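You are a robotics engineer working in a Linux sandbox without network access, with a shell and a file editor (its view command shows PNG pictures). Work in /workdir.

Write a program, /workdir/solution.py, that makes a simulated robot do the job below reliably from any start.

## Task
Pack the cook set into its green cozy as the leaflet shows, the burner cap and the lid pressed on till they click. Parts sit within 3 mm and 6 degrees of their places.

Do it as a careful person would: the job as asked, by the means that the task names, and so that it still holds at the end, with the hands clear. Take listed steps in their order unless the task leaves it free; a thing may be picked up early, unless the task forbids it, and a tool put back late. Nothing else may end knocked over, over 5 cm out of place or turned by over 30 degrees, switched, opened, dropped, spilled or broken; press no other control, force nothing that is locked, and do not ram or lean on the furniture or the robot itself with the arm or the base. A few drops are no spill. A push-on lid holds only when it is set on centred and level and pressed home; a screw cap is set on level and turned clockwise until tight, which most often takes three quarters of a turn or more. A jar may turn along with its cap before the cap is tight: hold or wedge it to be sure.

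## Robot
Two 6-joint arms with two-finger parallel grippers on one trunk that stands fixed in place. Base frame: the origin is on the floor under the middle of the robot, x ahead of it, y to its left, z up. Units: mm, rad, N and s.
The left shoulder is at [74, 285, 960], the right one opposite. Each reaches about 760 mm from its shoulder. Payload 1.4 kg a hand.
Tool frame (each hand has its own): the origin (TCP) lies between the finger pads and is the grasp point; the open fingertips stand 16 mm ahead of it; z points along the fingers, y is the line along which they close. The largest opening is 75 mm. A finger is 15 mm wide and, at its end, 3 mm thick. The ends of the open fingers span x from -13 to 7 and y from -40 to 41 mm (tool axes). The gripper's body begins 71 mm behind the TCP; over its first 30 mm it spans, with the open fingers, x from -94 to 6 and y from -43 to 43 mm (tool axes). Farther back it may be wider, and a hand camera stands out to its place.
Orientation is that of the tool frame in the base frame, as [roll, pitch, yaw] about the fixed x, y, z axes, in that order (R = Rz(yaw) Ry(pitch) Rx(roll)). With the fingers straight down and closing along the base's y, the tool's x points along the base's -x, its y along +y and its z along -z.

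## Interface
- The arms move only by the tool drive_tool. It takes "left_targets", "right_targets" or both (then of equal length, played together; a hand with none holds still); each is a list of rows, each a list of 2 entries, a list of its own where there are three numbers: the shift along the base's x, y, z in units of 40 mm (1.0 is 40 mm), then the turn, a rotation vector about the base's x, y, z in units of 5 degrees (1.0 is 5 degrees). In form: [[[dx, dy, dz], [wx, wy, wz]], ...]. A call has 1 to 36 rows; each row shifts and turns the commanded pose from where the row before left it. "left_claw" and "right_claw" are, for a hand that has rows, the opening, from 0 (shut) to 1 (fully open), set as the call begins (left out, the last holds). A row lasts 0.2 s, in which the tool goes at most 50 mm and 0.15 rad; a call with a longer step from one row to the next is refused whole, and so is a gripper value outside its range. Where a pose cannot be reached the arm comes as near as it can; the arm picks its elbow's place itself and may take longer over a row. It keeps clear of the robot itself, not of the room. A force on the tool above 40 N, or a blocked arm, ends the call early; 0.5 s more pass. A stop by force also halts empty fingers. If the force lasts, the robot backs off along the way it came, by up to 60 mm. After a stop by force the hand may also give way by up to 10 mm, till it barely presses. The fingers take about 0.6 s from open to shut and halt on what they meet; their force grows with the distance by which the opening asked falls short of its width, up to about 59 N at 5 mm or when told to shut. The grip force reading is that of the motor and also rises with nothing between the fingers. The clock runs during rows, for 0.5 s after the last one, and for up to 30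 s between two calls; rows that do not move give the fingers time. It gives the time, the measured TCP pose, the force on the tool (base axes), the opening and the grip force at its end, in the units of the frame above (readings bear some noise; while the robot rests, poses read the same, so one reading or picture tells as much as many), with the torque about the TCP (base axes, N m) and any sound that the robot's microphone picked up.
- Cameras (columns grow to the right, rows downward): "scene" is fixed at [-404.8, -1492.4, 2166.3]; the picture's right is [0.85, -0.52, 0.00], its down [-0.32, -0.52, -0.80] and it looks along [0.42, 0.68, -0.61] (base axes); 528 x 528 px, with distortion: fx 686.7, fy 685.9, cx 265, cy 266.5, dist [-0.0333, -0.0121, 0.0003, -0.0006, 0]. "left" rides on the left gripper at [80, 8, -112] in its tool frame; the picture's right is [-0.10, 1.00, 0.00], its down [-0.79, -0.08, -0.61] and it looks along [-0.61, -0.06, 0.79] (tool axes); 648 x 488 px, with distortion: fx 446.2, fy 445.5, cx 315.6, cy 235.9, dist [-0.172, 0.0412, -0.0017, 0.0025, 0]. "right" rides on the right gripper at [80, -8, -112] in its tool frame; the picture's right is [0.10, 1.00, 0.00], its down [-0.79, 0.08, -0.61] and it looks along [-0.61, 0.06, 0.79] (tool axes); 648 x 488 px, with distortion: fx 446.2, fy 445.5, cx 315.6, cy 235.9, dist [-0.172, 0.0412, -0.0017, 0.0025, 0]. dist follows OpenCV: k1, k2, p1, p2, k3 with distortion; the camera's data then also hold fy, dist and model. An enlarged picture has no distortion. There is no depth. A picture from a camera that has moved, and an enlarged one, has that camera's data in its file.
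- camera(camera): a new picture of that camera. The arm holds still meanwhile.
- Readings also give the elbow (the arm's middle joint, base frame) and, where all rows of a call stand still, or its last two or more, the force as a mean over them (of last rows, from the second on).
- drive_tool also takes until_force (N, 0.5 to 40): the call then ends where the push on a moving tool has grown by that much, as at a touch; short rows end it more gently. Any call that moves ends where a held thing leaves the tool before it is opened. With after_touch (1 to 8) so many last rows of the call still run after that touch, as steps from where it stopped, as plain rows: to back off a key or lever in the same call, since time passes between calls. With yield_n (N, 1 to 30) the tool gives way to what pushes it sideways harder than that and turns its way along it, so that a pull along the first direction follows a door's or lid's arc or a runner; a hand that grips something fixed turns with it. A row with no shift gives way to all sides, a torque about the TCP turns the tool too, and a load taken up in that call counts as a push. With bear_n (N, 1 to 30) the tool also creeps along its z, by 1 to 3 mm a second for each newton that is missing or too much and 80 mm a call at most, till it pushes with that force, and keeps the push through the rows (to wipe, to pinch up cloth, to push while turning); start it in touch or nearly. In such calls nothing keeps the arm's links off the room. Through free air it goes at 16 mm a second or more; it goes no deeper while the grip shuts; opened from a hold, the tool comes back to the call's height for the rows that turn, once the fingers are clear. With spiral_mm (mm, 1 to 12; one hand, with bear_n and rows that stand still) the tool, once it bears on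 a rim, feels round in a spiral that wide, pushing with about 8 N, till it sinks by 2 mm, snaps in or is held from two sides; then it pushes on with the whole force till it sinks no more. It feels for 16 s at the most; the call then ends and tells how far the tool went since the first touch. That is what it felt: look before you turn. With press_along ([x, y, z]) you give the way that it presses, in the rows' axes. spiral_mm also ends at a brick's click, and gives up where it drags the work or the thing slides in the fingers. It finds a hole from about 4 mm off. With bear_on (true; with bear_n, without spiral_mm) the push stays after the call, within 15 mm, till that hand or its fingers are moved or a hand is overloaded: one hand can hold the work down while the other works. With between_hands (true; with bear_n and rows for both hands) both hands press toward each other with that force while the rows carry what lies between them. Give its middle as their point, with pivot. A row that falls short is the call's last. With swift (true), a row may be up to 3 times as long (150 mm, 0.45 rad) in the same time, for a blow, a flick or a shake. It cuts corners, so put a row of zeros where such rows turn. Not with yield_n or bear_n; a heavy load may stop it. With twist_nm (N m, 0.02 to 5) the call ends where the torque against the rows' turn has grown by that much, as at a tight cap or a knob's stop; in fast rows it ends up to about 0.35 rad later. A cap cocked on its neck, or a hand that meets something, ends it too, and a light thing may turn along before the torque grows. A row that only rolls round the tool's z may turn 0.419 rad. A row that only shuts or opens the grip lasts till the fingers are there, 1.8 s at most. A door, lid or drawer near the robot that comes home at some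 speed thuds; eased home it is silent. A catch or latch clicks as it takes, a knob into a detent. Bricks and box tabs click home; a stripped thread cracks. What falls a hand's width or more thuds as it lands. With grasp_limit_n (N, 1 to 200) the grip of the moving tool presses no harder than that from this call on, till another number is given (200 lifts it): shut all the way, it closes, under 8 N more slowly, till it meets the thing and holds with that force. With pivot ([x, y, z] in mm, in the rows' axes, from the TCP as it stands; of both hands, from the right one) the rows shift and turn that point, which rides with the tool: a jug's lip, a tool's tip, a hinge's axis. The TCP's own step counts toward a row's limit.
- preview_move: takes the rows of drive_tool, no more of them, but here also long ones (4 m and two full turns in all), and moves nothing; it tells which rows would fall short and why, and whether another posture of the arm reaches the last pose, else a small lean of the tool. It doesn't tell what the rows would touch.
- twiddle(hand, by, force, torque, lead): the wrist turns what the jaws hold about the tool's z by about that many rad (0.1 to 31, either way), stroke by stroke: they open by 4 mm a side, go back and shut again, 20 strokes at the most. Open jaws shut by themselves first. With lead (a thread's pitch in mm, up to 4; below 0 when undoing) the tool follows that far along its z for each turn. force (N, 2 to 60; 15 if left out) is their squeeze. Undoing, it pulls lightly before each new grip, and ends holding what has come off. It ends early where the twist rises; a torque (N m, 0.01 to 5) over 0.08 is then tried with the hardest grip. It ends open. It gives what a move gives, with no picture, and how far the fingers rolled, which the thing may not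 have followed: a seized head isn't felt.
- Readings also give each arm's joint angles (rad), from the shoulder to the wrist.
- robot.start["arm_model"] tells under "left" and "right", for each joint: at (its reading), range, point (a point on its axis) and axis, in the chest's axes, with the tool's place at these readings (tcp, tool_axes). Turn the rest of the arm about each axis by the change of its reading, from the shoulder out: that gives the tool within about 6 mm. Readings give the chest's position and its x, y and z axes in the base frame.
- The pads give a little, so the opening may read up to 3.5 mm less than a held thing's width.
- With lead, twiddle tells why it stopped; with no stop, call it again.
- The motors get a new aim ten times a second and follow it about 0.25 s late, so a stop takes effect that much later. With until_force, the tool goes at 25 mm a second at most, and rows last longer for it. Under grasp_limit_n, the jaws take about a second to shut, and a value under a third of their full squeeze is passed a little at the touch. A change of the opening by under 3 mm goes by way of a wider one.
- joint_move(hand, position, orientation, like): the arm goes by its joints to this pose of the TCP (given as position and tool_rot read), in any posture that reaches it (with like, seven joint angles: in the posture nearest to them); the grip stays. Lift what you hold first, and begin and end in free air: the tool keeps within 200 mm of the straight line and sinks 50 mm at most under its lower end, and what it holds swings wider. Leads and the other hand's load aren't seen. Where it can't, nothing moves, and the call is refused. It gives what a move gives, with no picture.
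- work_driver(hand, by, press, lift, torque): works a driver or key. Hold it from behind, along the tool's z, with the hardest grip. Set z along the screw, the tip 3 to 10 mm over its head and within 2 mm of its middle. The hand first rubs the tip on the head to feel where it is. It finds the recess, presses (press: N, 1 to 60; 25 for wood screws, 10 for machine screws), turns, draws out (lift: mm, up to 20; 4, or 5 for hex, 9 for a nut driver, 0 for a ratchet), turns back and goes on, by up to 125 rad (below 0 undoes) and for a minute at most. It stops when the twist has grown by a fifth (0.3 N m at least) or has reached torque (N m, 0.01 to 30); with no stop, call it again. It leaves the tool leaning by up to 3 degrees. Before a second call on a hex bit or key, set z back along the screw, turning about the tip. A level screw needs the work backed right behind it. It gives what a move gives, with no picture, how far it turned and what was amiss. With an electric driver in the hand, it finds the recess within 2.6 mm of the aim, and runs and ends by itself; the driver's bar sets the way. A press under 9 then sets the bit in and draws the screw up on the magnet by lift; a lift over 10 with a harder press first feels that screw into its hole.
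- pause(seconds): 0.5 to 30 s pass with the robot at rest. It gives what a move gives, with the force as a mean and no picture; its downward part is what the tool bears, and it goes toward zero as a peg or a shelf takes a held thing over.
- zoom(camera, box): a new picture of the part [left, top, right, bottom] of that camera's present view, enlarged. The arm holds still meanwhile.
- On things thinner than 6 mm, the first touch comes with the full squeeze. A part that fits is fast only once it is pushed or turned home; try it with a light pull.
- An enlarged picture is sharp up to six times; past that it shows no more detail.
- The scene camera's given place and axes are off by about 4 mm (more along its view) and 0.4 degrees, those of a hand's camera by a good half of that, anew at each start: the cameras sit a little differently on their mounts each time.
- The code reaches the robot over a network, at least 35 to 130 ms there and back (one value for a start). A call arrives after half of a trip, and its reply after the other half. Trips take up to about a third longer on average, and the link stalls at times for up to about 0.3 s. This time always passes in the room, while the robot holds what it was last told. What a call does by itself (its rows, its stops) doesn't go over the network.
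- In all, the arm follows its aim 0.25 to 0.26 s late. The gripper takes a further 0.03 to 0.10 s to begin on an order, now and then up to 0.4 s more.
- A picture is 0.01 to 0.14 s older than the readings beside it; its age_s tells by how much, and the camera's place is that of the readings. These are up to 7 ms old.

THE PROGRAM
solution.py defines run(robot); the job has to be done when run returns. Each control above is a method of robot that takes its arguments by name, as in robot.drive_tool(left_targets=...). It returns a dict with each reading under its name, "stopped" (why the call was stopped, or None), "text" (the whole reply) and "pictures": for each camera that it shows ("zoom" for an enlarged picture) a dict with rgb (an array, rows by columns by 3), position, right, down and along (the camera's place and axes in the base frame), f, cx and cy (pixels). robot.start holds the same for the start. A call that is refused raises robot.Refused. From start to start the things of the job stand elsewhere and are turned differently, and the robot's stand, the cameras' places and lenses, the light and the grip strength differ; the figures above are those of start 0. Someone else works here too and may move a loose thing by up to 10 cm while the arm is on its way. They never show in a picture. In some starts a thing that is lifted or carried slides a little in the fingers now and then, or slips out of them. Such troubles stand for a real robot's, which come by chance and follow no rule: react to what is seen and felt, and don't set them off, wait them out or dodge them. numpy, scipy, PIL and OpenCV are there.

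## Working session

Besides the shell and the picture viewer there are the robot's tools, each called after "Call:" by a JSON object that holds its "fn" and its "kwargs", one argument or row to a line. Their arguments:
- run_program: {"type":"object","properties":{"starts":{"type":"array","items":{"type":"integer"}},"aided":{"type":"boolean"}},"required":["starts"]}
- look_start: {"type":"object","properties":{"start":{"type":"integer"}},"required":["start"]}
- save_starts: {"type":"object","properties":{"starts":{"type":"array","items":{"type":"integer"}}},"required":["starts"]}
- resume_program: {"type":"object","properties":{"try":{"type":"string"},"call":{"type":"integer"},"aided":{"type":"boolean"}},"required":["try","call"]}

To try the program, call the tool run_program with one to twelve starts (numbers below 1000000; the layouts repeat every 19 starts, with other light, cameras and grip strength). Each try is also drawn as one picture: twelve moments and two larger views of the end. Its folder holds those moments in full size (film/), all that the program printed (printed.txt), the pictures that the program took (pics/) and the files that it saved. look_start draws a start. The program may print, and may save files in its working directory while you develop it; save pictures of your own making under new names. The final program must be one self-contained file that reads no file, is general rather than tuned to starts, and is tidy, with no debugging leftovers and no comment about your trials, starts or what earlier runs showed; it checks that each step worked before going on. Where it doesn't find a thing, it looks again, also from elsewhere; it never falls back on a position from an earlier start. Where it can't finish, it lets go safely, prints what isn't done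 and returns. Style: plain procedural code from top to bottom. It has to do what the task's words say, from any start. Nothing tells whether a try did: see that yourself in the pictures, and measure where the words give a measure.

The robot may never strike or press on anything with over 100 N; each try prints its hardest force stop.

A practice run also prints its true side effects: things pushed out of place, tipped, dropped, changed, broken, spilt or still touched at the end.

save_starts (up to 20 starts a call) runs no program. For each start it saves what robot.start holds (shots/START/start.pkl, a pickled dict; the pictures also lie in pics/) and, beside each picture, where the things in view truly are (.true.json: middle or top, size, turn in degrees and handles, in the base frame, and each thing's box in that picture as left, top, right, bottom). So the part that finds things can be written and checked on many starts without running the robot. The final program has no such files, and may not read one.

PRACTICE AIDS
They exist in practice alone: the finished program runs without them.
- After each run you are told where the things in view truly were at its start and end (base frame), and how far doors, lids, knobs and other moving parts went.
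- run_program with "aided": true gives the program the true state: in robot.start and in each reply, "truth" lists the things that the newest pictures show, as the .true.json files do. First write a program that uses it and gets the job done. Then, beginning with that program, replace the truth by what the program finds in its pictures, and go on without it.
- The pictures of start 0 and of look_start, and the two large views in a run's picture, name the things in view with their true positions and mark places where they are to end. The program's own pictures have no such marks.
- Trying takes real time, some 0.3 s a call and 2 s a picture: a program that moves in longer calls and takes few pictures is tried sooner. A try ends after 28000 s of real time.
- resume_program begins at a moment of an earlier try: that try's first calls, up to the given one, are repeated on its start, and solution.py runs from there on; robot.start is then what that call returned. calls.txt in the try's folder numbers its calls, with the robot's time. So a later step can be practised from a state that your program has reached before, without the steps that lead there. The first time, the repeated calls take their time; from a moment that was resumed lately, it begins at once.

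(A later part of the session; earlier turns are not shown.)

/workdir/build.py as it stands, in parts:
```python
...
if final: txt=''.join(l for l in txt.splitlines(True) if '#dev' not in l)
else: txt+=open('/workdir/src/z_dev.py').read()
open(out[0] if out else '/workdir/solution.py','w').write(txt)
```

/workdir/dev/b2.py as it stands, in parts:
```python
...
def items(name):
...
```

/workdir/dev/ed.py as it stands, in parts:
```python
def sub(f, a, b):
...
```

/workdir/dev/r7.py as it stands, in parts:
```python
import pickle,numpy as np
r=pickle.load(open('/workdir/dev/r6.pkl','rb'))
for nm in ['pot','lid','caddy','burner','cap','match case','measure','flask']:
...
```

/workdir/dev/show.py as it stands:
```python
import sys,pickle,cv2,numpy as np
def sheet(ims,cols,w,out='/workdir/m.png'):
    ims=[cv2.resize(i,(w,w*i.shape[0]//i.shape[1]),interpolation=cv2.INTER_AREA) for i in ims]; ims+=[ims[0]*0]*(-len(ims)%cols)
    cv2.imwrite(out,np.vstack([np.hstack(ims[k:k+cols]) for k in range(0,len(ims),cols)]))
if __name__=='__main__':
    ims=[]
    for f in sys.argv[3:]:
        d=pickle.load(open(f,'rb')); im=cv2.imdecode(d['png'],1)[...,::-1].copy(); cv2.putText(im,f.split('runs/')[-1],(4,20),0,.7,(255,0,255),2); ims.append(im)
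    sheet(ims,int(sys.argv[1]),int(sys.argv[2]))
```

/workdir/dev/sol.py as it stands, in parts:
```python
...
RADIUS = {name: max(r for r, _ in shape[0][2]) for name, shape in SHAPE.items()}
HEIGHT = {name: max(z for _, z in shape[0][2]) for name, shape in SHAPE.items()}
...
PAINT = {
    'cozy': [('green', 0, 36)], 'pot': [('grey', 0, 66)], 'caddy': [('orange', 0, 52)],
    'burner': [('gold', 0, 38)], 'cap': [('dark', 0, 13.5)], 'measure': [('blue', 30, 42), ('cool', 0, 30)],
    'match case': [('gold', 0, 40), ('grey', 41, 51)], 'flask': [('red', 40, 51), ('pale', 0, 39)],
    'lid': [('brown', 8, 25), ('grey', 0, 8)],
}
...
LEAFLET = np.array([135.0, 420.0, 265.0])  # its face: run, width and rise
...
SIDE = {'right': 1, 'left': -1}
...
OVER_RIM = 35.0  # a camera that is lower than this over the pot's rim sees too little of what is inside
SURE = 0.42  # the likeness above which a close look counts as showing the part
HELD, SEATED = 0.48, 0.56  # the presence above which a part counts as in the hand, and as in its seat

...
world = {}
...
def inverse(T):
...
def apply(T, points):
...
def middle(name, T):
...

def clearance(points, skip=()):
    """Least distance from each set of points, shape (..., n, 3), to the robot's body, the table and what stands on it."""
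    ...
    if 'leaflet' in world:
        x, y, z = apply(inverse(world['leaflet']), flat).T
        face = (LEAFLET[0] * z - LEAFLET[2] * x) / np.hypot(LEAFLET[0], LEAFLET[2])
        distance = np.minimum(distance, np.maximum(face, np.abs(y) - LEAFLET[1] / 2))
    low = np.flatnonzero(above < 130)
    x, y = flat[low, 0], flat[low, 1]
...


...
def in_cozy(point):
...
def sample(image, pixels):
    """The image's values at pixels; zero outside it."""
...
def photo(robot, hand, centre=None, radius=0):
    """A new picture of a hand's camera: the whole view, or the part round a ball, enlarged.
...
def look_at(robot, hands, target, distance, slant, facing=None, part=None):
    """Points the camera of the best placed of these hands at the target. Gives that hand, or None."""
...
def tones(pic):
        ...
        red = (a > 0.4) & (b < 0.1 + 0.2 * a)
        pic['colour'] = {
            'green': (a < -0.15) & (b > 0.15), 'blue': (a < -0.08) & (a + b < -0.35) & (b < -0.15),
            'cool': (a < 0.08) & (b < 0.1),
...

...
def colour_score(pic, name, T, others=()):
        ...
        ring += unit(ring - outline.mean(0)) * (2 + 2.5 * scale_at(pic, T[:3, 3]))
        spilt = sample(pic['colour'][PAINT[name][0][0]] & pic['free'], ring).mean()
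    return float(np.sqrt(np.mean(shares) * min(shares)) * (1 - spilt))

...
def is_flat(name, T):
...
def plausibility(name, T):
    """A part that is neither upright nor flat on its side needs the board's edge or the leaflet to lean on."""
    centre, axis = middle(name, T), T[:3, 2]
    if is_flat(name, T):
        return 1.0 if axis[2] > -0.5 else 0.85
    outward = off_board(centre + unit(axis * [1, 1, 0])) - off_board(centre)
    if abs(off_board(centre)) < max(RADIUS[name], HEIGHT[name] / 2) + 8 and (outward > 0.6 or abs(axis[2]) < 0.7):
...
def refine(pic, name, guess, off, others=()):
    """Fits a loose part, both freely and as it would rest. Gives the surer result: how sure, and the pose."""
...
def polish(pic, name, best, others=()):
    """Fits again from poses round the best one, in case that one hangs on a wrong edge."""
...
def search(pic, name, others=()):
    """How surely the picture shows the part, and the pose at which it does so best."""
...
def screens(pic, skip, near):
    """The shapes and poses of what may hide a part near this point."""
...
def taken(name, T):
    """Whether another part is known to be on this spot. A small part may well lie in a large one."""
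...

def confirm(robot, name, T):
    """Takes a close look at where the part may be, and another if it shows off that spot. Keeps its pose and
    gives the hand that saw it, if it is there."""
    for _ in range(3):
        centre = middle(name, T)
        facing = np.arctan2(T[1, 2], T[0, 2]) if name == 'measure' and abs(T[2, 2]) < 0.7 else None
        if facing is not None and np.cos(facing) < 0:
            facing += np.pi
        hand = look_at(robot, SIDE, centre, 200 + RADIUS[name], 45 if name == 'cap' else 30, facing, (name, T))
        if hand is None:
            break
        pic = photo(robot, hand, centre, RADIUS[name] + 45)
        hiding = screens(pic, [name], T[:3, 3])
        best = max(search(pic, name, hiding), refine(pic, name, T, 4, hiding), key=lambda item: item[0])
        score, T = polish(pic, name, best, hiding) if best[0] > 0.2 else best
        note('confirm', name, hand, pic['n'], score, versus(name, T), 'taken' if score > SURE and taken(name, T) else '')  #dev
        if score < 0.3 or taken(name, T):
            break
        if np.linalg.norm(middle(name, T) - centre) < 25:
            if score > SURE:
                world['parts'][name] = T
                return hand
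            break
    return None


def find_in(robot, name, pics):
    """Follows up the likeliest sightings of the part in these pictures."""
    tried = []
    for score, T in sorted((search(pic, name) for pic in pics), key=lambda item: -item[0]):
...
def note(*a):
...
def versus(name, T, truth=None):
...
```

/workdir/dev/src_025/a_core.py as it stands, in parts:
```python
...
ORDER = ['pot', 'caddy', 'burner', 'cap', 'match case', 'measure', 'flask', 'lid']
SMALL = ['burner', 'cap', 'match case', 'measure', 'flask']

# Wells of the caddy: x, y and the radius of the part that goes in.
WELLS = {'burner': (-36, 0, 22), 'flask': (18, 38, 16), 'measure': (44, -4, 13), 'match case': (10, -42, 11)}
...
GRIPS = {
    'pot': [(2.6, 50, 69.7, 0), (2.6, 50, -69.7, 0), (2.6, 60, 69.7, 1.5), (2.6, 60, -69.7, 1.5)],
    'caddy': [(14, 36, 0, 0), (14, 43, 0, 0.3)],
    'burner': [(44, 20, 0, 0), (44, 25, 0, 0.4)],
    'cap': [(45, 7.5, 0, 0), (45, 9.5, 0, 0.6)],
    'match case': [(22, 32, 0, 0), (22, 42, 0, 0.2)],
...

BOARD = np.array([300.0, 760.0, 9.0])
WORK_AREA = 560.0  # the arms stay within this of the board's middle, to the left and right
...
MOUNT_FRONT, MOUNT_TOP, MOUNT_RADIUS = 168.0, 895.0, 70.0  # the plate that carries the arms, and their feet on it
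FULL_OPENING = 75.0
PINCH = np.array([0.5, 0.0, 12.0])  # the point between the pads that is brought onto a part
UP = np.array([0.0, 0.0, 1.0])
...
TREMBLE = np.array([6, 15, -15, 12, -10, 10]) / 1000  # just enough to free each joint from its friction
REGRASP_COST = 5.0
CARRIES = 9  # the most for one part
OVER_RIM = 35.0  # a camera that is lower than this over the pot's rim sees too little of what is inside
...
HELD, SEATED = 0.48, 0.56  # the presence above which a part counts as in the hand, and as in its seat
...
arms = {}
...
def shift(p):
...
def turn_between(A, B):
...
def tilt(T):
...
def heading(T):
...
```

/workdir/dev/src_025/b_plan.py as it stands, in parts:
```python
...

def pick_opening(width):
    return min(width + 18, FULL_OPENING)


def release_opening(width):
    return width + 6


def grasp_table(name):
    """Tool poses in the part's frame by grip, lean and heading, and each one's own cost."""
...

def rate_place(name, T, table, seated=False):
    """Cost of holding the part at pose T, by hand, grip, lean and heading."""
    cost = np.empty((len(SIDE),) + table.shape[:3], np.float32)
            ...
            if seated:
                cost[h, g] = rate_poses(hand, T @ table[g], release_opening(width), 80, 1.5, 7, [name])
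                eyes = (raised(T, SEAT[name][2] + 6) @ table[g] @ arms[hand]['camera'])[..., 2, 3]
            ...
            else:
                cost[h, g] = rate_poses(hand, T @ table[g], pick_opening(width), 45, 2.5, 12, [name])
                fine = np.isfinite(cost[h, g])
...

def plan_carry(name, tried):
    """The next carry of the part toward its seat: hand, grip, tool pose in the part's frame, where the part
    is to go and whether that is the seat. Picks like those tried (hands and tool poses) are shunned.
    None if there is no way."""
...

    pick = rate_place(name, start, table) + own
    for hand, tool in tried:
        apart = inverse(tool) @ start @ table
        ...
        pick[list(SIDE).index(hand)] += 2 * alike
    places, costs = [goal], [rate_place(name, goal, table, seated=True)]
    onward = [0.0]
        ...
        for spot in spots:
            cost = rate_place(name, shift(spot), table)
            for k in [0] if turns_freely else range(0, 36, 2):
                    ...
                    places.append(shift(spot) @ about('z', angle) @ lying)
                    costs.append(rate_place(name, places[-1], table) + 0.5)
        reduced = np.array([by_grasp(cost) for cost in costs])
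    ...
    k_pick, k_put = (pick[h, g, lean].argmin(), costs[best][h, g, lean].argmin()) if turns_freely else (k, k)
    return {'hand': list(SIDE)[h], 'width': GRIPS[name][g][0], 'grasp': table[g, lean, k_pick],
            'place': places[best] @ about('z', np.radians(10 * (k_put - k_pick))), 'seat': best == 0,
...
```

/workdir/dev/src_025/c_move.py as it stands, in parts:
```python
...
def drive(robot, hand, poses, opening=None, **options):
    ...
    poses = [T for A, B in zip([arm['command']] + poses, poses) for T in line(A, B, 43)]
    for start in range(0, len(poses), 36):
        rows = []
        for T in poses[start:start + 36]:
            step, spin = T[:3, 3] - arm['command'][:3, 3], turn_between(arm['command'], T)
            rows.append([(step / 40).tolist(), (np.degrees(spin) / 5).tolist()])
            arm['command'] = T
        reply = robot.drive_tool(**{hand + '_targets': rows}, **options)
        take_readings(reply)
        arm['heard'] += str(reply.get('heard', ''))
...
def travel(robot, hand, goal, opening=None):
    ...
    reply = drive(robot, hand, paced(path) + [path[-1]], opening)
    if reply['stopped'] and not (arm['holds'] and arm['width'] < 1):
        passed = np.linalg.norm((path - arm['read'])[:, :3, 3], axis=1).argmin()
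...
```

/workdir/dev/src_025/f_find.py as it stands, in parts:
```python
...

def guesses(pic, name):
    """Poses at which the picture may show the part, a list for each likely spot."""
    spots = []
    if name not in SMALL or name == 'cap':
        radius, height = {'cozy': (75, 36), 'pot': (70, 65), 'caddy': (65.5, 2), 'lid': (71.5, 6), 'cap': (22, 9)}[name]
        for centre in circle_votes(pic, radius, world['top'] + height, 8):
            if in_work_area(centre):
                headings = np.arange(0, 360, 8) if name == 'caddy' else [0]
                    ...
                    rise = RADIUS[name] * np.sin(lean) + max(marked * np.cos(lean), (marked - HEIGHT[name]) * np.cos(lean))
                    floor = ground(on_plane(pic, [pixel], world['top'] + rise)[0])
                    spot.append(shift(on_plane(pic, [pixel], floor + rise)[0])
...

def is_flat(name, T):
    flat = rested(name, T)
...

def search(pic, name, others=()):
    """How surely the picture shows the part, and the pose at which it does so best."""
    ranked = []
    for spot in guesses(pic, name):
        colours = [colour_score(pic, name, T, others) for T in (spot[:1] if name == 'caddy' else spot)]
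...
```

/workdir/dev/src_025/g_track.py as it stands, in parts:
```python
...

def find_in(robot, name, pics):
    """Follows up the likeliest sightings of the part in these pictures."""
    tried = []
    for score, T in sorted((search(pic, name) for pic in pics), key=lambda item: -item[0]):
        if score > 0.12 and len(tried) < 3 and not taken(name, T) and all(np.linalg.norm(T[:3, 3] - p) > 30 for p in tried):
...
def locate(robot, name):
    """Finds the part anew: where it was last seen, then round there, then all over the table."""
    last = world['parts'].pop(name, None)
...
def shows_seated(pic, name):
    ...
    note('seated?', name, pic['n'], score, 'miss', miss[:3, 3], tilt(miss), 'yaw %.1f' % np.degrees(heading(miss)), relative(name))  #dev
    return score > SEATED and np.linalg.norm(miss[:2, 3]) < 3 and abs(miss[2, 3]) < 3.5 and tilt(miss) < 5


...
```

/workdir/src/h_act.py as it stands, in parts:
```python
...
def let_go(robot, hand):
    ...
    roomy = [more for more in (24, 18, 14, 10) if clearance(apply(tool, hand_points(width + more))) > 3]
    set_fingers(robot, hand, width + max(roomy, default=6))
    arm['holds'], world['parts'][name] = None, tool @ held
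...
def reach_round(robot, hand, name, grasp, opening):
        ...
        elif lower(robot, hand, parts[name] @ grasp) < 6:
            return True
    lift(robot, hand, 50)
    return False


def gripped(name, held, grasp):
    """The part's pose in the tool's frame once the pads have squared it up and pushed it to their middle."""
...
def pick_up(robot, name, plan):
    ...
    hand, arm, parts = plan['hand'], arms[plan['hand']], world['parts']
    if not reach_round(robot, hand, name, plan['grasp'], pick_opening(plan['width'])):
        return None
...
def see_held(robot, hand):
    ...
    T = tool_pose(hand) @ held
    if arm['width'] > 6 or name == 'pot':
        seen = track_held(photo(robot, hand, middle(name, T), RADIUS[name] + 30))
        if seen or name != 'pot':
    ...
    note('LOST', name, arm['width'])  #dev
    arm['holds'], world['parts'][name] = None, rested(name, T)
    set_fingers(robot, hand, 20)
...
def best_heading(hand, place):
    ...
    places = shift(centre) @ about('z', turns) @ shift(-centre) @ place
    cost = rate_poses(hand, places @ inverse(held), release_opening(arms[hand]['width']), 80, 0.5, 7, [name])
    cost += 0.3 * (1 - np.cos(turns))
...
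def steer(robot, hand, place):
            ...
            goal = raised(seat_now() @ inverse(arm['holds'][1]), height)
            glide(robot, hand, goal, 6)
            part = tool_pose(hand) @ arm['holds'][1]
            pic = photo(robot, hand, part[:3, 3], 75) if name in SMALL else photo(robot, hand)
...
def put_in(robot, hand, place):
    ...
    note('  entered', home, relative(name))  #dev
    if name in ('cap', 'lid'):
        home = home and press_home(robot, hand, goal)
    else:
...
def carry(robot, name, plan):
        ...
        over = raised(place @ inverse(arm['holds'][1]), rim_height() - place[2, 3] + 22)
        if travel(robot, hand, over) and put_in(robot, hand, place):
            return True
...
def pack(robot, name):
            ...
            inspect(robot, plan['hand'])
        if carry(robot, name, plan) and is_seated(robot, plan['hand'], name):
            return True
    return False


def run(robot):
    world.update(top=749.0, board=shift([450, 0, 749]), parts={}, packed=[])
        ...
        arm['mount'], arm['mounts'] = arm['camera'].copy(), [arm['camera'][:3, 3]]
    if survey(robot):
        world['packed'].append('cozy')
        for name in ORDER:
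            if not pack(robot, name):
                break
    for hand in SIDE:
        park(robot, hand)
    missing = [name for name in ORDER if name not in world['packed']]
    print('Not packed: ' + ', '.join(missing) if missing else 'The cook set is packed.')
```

View /workdir/m.png

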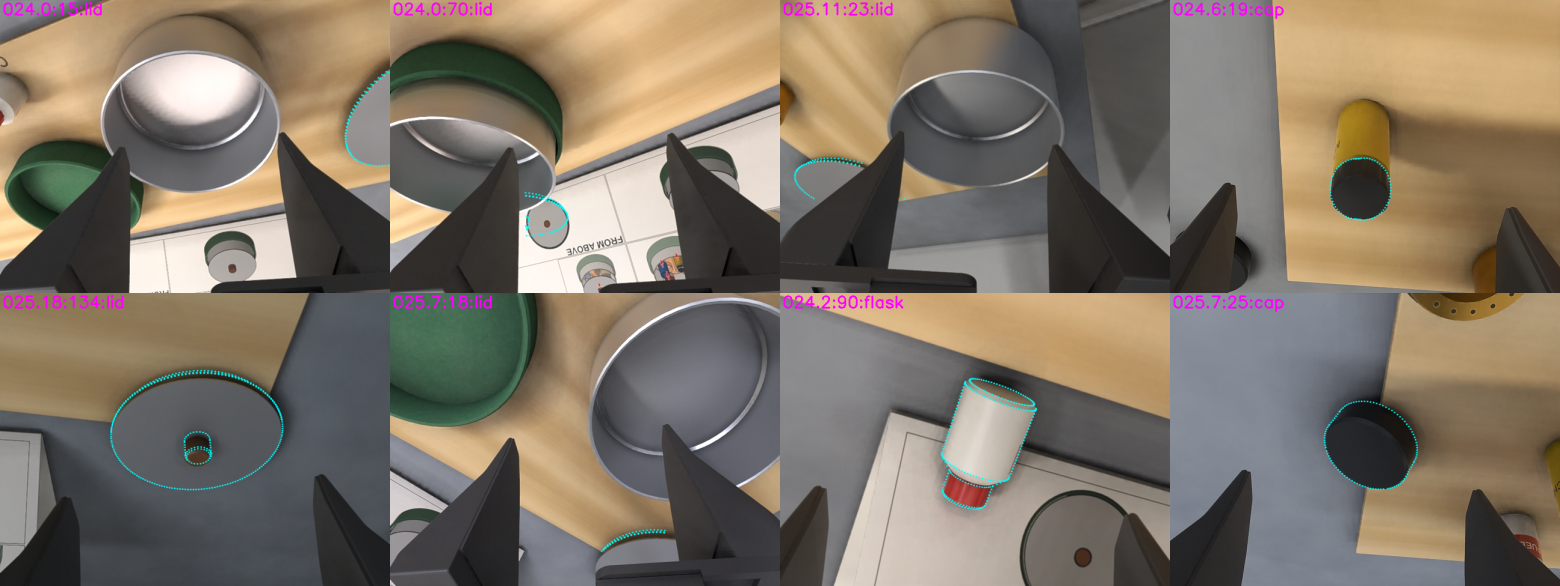

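```bash
cd /workdir; cat > /tmp/e4.py <<'E'
import sys; sys.path.insert(0,'/workdir/dev')
from ed import sub
sub('b_plan.py','''def clearance(points''','''def off_leaflet(points):
    """How far points lie in front of the leaflet or beside it."""
    x, y, z = apply(inverse(world['leaflet']), points).T
    return np.maximum((LEAFLET[0] * z - LEAFLET[2] * x) / np.hypot(LEAFLET[0], LEAFLET[2]), np.abs(y) - LEAFLET[1] / 2)


def clearance(points''')
sub('b_plan.py','''        x, y, z = apply(inverse(world['leaflet']), flat).T
        face = (LEAFLET[0] * z - LEAFLET[2] * x) / np.hypot(LEAFLET[0], LEAFLET[2])
        distance = np.minimum(distance, np.maximum(face, np.abs(y) - LEAFLET[1] / 2))
''','''        distance = np.minimum(distance, off_leaflet(flat))
''')
sub('f_find.py','''    """A part that is neither upright nor flat on its side needs the board's edge or the leaflet to lean on."""
    centre, axis = middle(name, T), T[:3, 2]
    if is_flat(name, T):
        return 1.0 if axis[2] > -0.5 else 0.85
''','''    """A part has to rest on something. If neither upright nor flat on its side, it needs the board's edge,
    the leaflet or the packed parts to lean on."""
    centre, axis = middle(name, T), T[:3, 2]
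    if is_flat(name, T):
        return 1.0 if axis[2] > -0.5 else 0.85
    lowest = centre[2] - HEIGHT[name] / 2 * abs(axis[2]) - RADIUS[name] * np.hypot(*axis[:2]) - world['top']
    if not -25 < lowest < (75 if in_cozy(centre) else 20):
        return 0.4
    if in_cozy(centre) or off_leaflet(centre) < RADIUS[name] + 25:
        return 0.9
''')
sub('e_fit.py','''        pic['colour'] = {
''','''        pic['light'], pic['colour'] = light, {
''')
sub('e_fit.py','''        spilt = sample(pic['colour'][PAINT[name][0][0]] & pic['free'], ring).mean()
''','''        alike = pic['colour'][PAINT[name][0][0]] & pic['free']
        if name == 'cap':
            alike &= pic['light'] < np.median(sample(pic['light'], pixels)) + 0.3
        spilt = sample(alike, ring).mean()
''')
old=open('/workdir/src/g_track.py').read()
a=old.index('def confirm('); b=old.index('def find_in')
new='''def confirm(robot, name, T):
    """Takes a close look at where the part may be, and more looks from elsewhere while it shows off that spot or
    only faintly. Keeps its pose and gives the hand that saw it, if it is there."""
    faint = []
    for _ in range(4):
        centre = middle(name, T)
        facing = np.arctan2(T[1, 2], T[0, 2]) if name == 'measure' and abs(T[2, 2]) < 0.7 else None
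        if facing is not None and np.cos(facing) < 0:
            facing += np.pi
        slant = ((45, 25, 60) if name == 'cap' else (30, 50, 10))[len(faint) % 3]
        hand = look_at(robot, SIDE, centre, 200 + RADIUS[name], slant, facing, (name, T))
        if hand is None:
            break
        pic = photo(robot, hand, centre, RADIUS[name] + 45)
        hiding = screens(pic, [name], T[:3, 3])
        best = max(search(pic, name, hiding), refine(pic, name, T, 4, hiding), key=lambda item: item[0])
        score, T = polish(pic, name, best, hiding) if best[0] > 0.2 else best
        note('confirm', name, hand, pic['n'], score, versus(name, T), 'taken' if score > SURE and taken(name, T) else '')  #dev
        if score < FAINT or taken(name, T):
            break
        if np.linalg.norm(middle(name, T) - centre) < 25:
            if score > SURE or any(np.linalg.norm((T - P)[:3, 3]) < 7 and T[:3, 2] @ P[:3, 2] > 0.99 for P in faint):
                world['parts'][name] = T
                return hand
            faint.append(T)
    return None


'''
open('/workdir/src/g_track.py','w').write(old[:a]+new+old[b:])
sub('a_core.py','''SURE = 0.42  # the likeness above which a close look counts as showing the part
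''','''SURE, FAINT = 0.47, 0.28  # the likeness above which one close look counts as showing the part, and two that agree
''')
E
python3 /tmp/e4.py; python3 build.py dev/sol.py; OMP_NUM_THREADS=1 timeout 570 python3 dev/r6.py '02[45]'; python3 dev/r7.py
```

```text
275
pot 32 LOW 025.13#23 0.70(e0.72 c0.97) 025.13#15 0.70(e0.72 c0.97) 024.9#29 0.74(e0.75 c0.99) 024.2#15 0.75(e0.75 c1.00)
    BAD 30 024.8#17 0.45(e0.56 c0.95) d315 t31 024.5#16 0.43(e0.49 c0.97) d283 t12 024.2#17 0.36(e0.36 c1.00) d308 t0 024.6#105 0.34(e0.39 c0.89) d283 t2
lid 32 LOW 025.18#134 0.37(e0.48 c0.81) 025.7#18 0.39(e0.66 c0.80) 025.18#16 0.61(e0.71 c0.89) 025.7#146 0.61(e0.79 c0.81)
    BAD 11 024.0#15 0.69(e0.75 c1.00) d37 t1 024.0#24 0.64(e0.73 c1.00) d46 t1 025.11#23 0.62(e0.66 c0.97) d67 t1 024.0#70 0.61(e0.63 c0.97) d375 t7
caddy 32 LOW 024.0#17 0.78(e0.78 c1.00) 024.0#61 0.78(e0.78 c1.00) 024.9#41 0.78(e0.78 c1.00) 024.9#17 0.78(e0.78 c1.00)
    BAD 0
burner 32 LOW 024.5#48 0.68(e0.82 c0.86) 024.5#18 0.71(e0.84 c0.88) 024.0#18 0.74(e0.78 c0.95) 024.0#81 0.74(e0.78 c0.95)
    BAD 5 025.18#86 0.17(e0.26 c0.67) d421 t25 024.6#74 0.14(e0.28 c0.52) d390 t75 024.7#218 0.11(e0.24 c0.61) d359 t84 025.7#22 0.10(e0.28 c0.50) d142 t76
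cap 30 LOW 024.8#60 0.52(e0.87 c0.62) 025.14#100 0.53(e0.91 c0.59) 025.14#58 0.58(e0.92 c0.63) 024.8#23 0.60(e0.81 c0.76)
    BAD 60 024.11#167 0.89(e0.89 c0.99) d28 t1 024.11#144 0.58(e0.89 c0.99) d32 t0 024.7#42 0.54(e0.69 c0.89) d375 t21 025.7#39 0.54(e0.72 c0.90) d375 t19
match case 27 LOW 025.13#71 0.63(e0.79 c0.79) 025.13#19 0.63(e0.76 c0.83) 024.9#24 0.66(e0.74 c0.90) 025.14#111 0.66(e0.79 c0.84)
    BAD 10 024.11#19 0.69(e0.75 c0.92) d29 t0 024.11#22 0.55(e0.85 c0.65) d28 t0 025.11#19 0.54(e0.67 c0.83) d28 t3 025.11#68 0.53(e0.69 c0.81) d28 t3
measure 35 LOW 024.5#20 0.67(e0.74 c0.91) 024.7#235 0.73(e0.74 c0.99) 024.5#122 0.74(e0.74 c0.99) 024.7#28 0.75(e0.76 c0.99)
    BAD 1 024.0#18 0.41(e0.83 c1.00) d37 t119
flask 27 LOW 024.9#93 0.49(e0.79 c0.62) 024.9#26 0.51(e0.81 c0.63) 024.2#90 0.55(e0.72 c0.84) 024.2#23 0.56(e0.74 c0.84)
    BAD 4 025.11#21 0.67(e0.75 c0.89) d30 t1 024.11#22 0.67(e0.75 c0.89) d30 t1 024.11#23 0.62(e0.70 c0.89) d28 t0 025.11#101 0.62(e0.70 c0.88) d30 t0
```

```bash
cd /workdir; OMP_NUM_THREADS=1 python3 dev/r5.py 025_start14 cap 100 2>&1 | tail -1; cp m.png m1.png; OMP_NUM_THREADS=1 python3 dev/r5.py 024_start8 cap 60 | tail -1; cp m.png m2.png;  OMP_NUM_THREADS=1 python3 dev/r8.py 024.7:42:cap 024.11:144:cap 024.8:17:pot 024.9:93:flask; cp m.png m3.png; python3 - <<'E'
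import cv2,numpy as np
a,b,c=[cv2.imread('/workdir/m%d.png'%i) for i in (1,2,3)]
cv2.imwrite('/workdir/m.png',np.vstack([np.hstack([a[:,:780],b[:,:780]]),c]))
E
```

```text
100 0.53 [-3.1 -7.4 1.8] tilt 0.9/0 edge [9.1 161.6] colour 0.59 mouth 0.71 cast [-0.04878609 -0.09094673]
60 0.52 [-3.4 -5.1 -2.8] tilt 16.9/12 edge [8.7 162.0] colour 0.62 mouth 0.76 cast [0.00798328 0.01850408]
024.7:42:cap 0.54 [33.8 357.0 44.4] tilt 44.9/24 edge [6.9 4.9] colour 0.89 plaus 0.9 z 47
024.11:144:cap 0.58 [-6.1 -26.6 -6.4] tilt 0.2/0 edge [8.9 3.3] colour 0.99 plaus 1.0 z -8
024.8:17:pot 0.45 [306.9 33.1 25.8] tilt 31.0/0 edge [5.6 4.7] colour 0.95 plaus 0.9 z 33
024.9:93:flask 0.49 [0.1 0.5 -1.6] tilt 0.7/0 edge [7.9 22.4] colour 0.62 plaus 1.0 z -1
```

View /workdir/m.png

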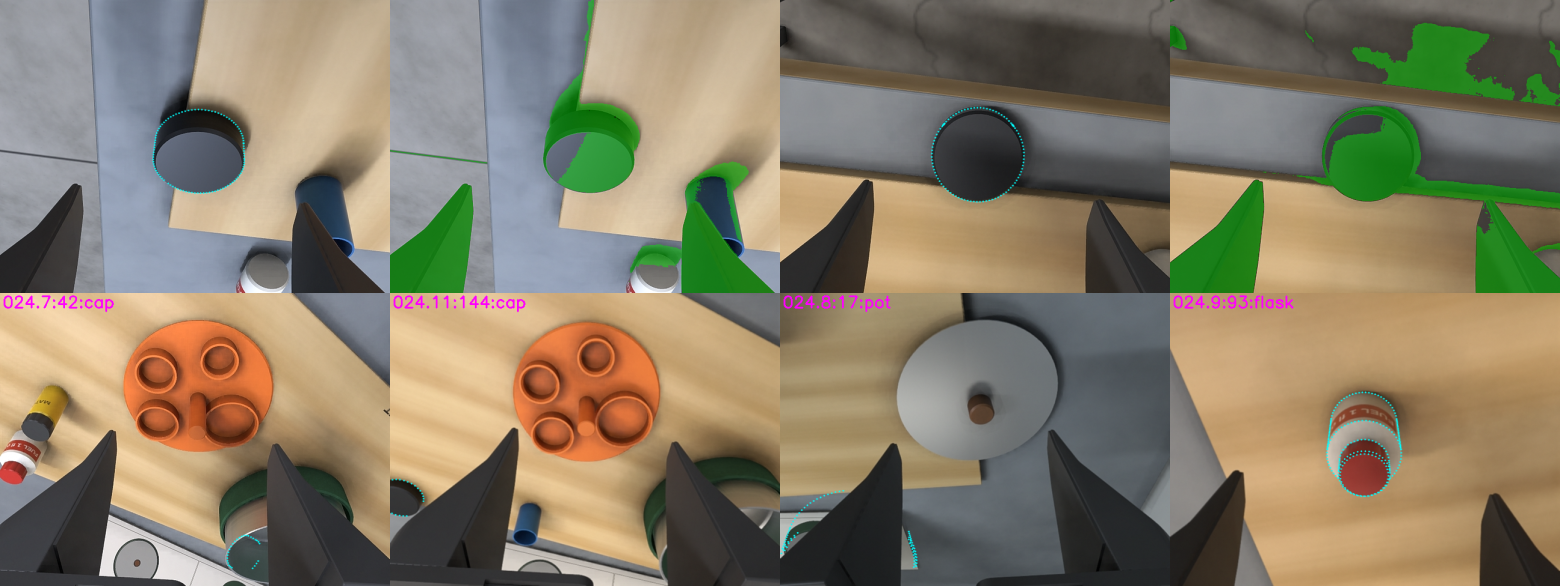

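```bash
cd /workdir; cat > /tmp/e5.py <<'E'
import sys; sys.path.insert(0,'/workdir/dev')
from ed import sub
sub('a_core.py','SURE, FAINT = 0.47, 0.28','SURE, FAINT = 0.47, 0.24')
sub('a_core.py',"SMALL = ['burner', 'cap', 'match case', 'measure', 'flask']\n","SMALL = ['burner', 'cap', 'match case', 'measure', 'flask']\nCLICKING = ['cap', 'lid']\n")
# floors
sub('f_find.py','''def guesses(pic, name):
    """Poses at which the picture may show the part, a list for each likely spot."""
    spots = []
''','''def guesses(pic, name, lifted):
    """Poses at which the picture may show the part, so high over the board or the table: a list for each likely spot."""
    spots = []
''')
sub('f_find.py',"circle_votes(pic, radius, world['top'] + height, 8):\n            if in_work_area","circle_votes(pic, radius, world['top'] + lifted + height, 8):\n            if in_work_area")
sub('f_find.py',"floor = ground(on_plane(pic, [pixel], world['top'] + rise)[0])","floor = ground(on_plane(pic, [pixel], world['top'] + lifted + rise)[0]) + lifted")
sub('f_find.py','''def search(pic, name, others=()):''','''def search(pic, name, others=(), lifted=0):''')
sub('f_find.py','for spot in guesses(pic, name):','for spot in guesses(pic, name, lifted):')
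sub('f_find.py','''def is_flat(name, T):''','''def fallen(name, T):
    """Where a part is to be looked for that left the fingers at T."""
    T = rested(name, T)
    return raised(T, LANDING[name]) if in_cozy(T[:3, 3]) else T


def is_flat(name, T):''')
sub('a_core.py','''BOARD = np''','''# How high over the board a part comes to lie if it falls onto what has been packed before it.
LANDING = {'pot': 8, 'caddy': 10, 'lid': 66, **dict.fromkeys(SMALL, 20)}

BOARD = np''')
sub('g_track.py','''        best = max(search(pic, name, hiding), refine(pic, name, T, 4, hiding), key=lambda item: item[0])
''','''        best = max(search(pic, name, hiding, LANDING[name] * in_cozy(centre)), refine(pic, name, T, 4, hiding),
                   key=lambda item: item[0])
''')
sub('g_track.py','''        hand = look_at(robot, SIDE, centre, 200 + RADIUS[name], slant, facing, (name, T))
''','''        hand = look_at(robot, SIDE, centre, 200 + RADIUS[name], slant / (1 + in_cozy(centre)), facing, (name, T))
''')
sub('g_track.py','''def find_in(robot, name, pics):''','''def find_in(robot, name, pics, lifted=0):''')
sub('g_track.py','''sorted((search(pic, name) for pic in pics), key''','''sorted((search(pic, name, (), lifted) for pic in pics), key''')
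sub('g_track.py','''    """Finds the part anew: where it was last seen, then round there, then all over the table."""''','''    """Finds the part anew: where it was last seen, then round there, then in the cozy, then all over the table."""''')
sub('g_track.py','''            return True
    sides =''','''            return True
        centre = middle('pot', world['parts']['cozy'])
        hand = look_at(robot, SIDE, centre, 260, 5)
        if hand and find_in(robot, name, [photo(robot, hand, centre, 100)], LANDING[name]):
            return True
    sides =''')
sub('g_track.py','''    return score > SEATED and np.linalg.norm(miss[:2, 3]) < 3 and abs(miss[2, 3]) < 3.5 and tilt(miss) < 5
''','''    return (score > SEATED and np.linalg.norm(miss[:2, 3]) < 3 and abs(miss[2, 3]) < 3.5 and tilt(miss) < 5
            and (name != 'caddy' or abs(heading(miss)) < np.radians(4)))
''')
sub('h_act.py',"arm['holds'], world['parts'][name] = None, rested(name, T)","arm['holds'], world['parts'][name] = None, fallen(name, T)")
sub('h_act.py',"    if name in ('cap', 'lid'):\n        home","    if name in CLICKING:\n        home")
sub('h_act.py','''        if carry(robot, name, plan) and is_seated(robot, plan['hand'], name):
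            return True
''','''        home = carry(robot, name, plan) or (name not in CLICKING and in_cozy(world['parts'][name][:3, 3]))
        if home and is_seated(robot, plan['hand'], name):
            return True
''')
sub('h_act.py','''            glide(robot, hand, goal, 6)
            part =''','''            if glide(robot, hand, goal, 6)['stopped'] or arm['width'] < EMPTY:
                return None
            part =''')
sub('a_core.py','FULL_OPENING = 75.0\n','FULL_OPENING, EMPTY = 75.0, 1.0  # fingers that are shut to less than EMPTY hold nothing\n')
sub('c_move.py',"arm['width'] < 1):","arm['width'] < EMPTY):")
sub('h_act.py','''    if arm['width'] > 6 or name == 'pot':
''','''    if arm['width'] > (EMPTY if name == 'pot' else 6):
''')
# narrower opening where there is no room
sub('b_plan.py','''def pick_opening(width):
    return min(width + 18, FULL_OPENING)


def release_opening(width):
    return width + 6


''','')
sub('b_plan.py','''def rate_place(name, T, table, seated=False):
    """Cost of holding the part at pose T, by hand, grip, lean and heading."""''','''def rate_place(name, T, table, play, seated=False):
    """Cost of holding the part at pose T, with the fingers opening by so much play: by hand, grip, lean and heading."""''')
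sub('b_plan.py','T @ table[g], release_opening(width), 80','T @ table[g], width + play, 80')
sub('b_plan.py','T @ table[g], pick_opening(width), 45','T @ table[g], width + play, 45')
sub('b_plan.py','''def plan_carry(name, tried):
    """The next carry of the part toward its seat: hand, grip, tool pose in the part's frame, where the part
    is to go''','''def plan_carry(name, tried):
    """The next carry of the part toward its seat: hand, opening, tool pose in the part's frame, where the part
    is to go''')
sub('b_plan.py','''    pick = rate_place(name, start, table) + own
''','''    play, pick = WIDE, rate_place(name, start, table, WIDE) + own
    if np.isinf(pick.min()):
        play, pick = NARROW, rate_place(name, start, table, NARROW) + own
''')
sub('b_plan.py','rate_place(name, goal, table, seated=True)','rate_place(name, goal, table, NARROW, seated=True)')
sub('b_plan.py','rate_place(name, shift(spot), table)','rate_place(name, shift(spot), table, WIDE)')
sub('b_plan.py','rate_place(name, places[-1], table)','rate_place(name, places[-1], table, WIDE)')
sub('b_plan.py',"'width': GRIPS[name][g][0],","'opening': GRIPS[name][g][0] + play,")
sub('a_core.py','REGRASP_COST = 5.0\n','WIDE, NARROW = 18.0, 6.0  # by how much the fingers open beyond a part, with room to spare and without\nREGRASP_COST = 5.0\n')
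sub('h_act.py',"pick_opening(plan['width'])","plan['opening']")
sub('h_act.py',"release_opening(arms[hand]['width'])","arms[hand]['width'] + NARROW")
sub('h_act.py',"max(roomy, default=6)","max(roomy, default=NARROW)")
sub('h_act.py','''        if travel(robot, hand, over) and put_in(robot, hand, place):''','''        arrived = travel(robot, hand, over)
        inject(robot, hand, name)  #dev
        if arrived and put_in(robot, hand, place):''')
old=open('/workdir/src/h_act.py').read()
a=old.index("    if survey(robot):"); b=old.index("    missing =")
old=old[:a]+'''    try:
        if survey(robot):
            world['packed'].append('cozy')
            for name in ORDER:
                if not pack(robot, name):
                    break
    except robot.Refused as refusal:
        print('The robot refused a call:', refusal)
    clear_hands(robot)
'''+old[b:]
old=old.replace('''def run(robot):''','''def clear_hands(robot):
    """Puts down whatever is still held, and takes both hands away."""
    for hand, arm in arms.items():
        if arm['holds']:
            name = arm['holds'][0]
            places = [best_heading(hand, shift(spot)) for spot in free_spots(name)]
            below = rested(name, tool_pose(hand) @ arm['holds'][1])
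            set_down(robot, hand, next((place for place in places if place is not None), below))
    for hand in SIDE:
        park(robot, hand)


def run(robot):''')
open('/workdir/src/h_act.py','w').write(old)
sub('c_move.py','''        rows = []
        for T in poses[start:start + 36]:
            step, spin = T[:3, 3] - arm['command'][:3, 3], turn_between(arm['command'], T)
            rows.append([(step / 40).tolist(), (np.degrees(spin) / 5).tolist()])
            arm['command'] = T
        reply = robot.drive_tool(**{hand + '_targets': rows}, **options)
''','''        path = [arm['command']] + poses[start:start + 36]
        rows = [[((B - A)[:3, 3] / 40).tolist(), (np.degrees(turn_between(A, B)) / 5).tolist()] for A, B in zip(path, path[1:])]
        reply = robot.drive_tool(**{hand + '_targets': rows}, **options)
        arm['command'] = path[-1]
''')
open('/workdir/src/z_dev.py','a').write('''def inject(robot, hand, name):
    if 'rng' not in DEV:
        DEV['rng'] = np.random.default_rng(int(abs(robot.start['left_position'][0]) * 1000 + abs(robot.start['right_position'][1]) * 10))
        DEV['victims'] = list(DEV['rng'].choice(DEV.get('pool', ORDER), DEV.get('drops', 0), replace=False))
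    if name not in DEV['victims']: return
    DEV['victims'].remove(name); a, r = DEV['rng'].uniform(0, 6.28), DEV['rng'].uniform(0, 45) * (name in SMALL or .5)
    drive(robot, hand, line(arms[hand]['command'], shift([r * np.cos(a), r * np.sin(a), 0]) @ arms[hand]['command'], 10))
    note('INJECT', name, r, np.degrees(a)); set_fingers(robot, hand, arms[hand]['width'] + 14); set_fingers(robot, hand, 0)
''')
E
python3 /tmp/e5.py; sed -i 's/^    for start in range(0, len(poses), 36):$/&/' src/c_move.py; sed -n '/^def drive/,/^def line/p' src/c_move.py; python3 build.py && python3 -c "import solution"; echo "DEV['drops'] = 2" >> solution.py
```

```text
def drive(robot, hand, poses, opening=None, **options):
    """Commands poses, as the readings count them, one to a row."""
    arm = arms[hand]
    if opening is not None:
        options[hand + '_claw'] = float(np.clip(opening / FULL_OPENING, 0, 1))
    poses = [T for A, B in zip([arm['command']] + poses, poses) for T in line(A, B, 43)]
    for start in range(0, len(poses), 36):
        path = [arm['command']] + poses[start:start + 36]
        rows = [[((B - A)[:3, 3] / 40).tolist(), (np.degrees(turn_between(A, B)) / 5).tolist()] for A, B in zip(path, path[1:])]
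        reply = robot.drive_tool(**{hand + '_targets': rows}, **options)
        arm['command'] = path[-1]
        take_readings(reply)
        arm['heard'] += str(reply.get('heard', ''))
        note_reply(hand, reply)  #dev
        if reply['stopped'] or 'out of reach' in reply['text']:
            arm['command'] = arm['read']
            break
    return reply


def line(A, B, step=30.0):
```

```bash
cd /workdir && wc -l src/*.py && tail -5 solution.py
```

```text
  255 src/a_core.py
  200 src/b_plan.py
  146 src/c_move.py
  111 src/d_see.py
  228 src/e_fit.py
  265 src/f_find.py
  265 src/g_track.py
  302 src/h_act.py
   59 src/z_dev.py
 1831 total
    if name not in DEV['victims']: return
    DEV['victims'].remove(name); a, r = DEV['rng'].uniform(0, 6.28), DEV['rng'].uniform(0, 45) * (name in SMALL or .5)
    drive(robot, hand, line(arms[hand]['command'], shift([r * np.cos(a), r * np.sin(a), 0]) @ arms[hand]['command'], 10))
    note('INJECT', name, r, np.degrees(a)); set_fingers(robot, hand, arms[hand]['width'] + 14); set_fingers(robot, hand, 0)
DEV['drops'] = 2
```

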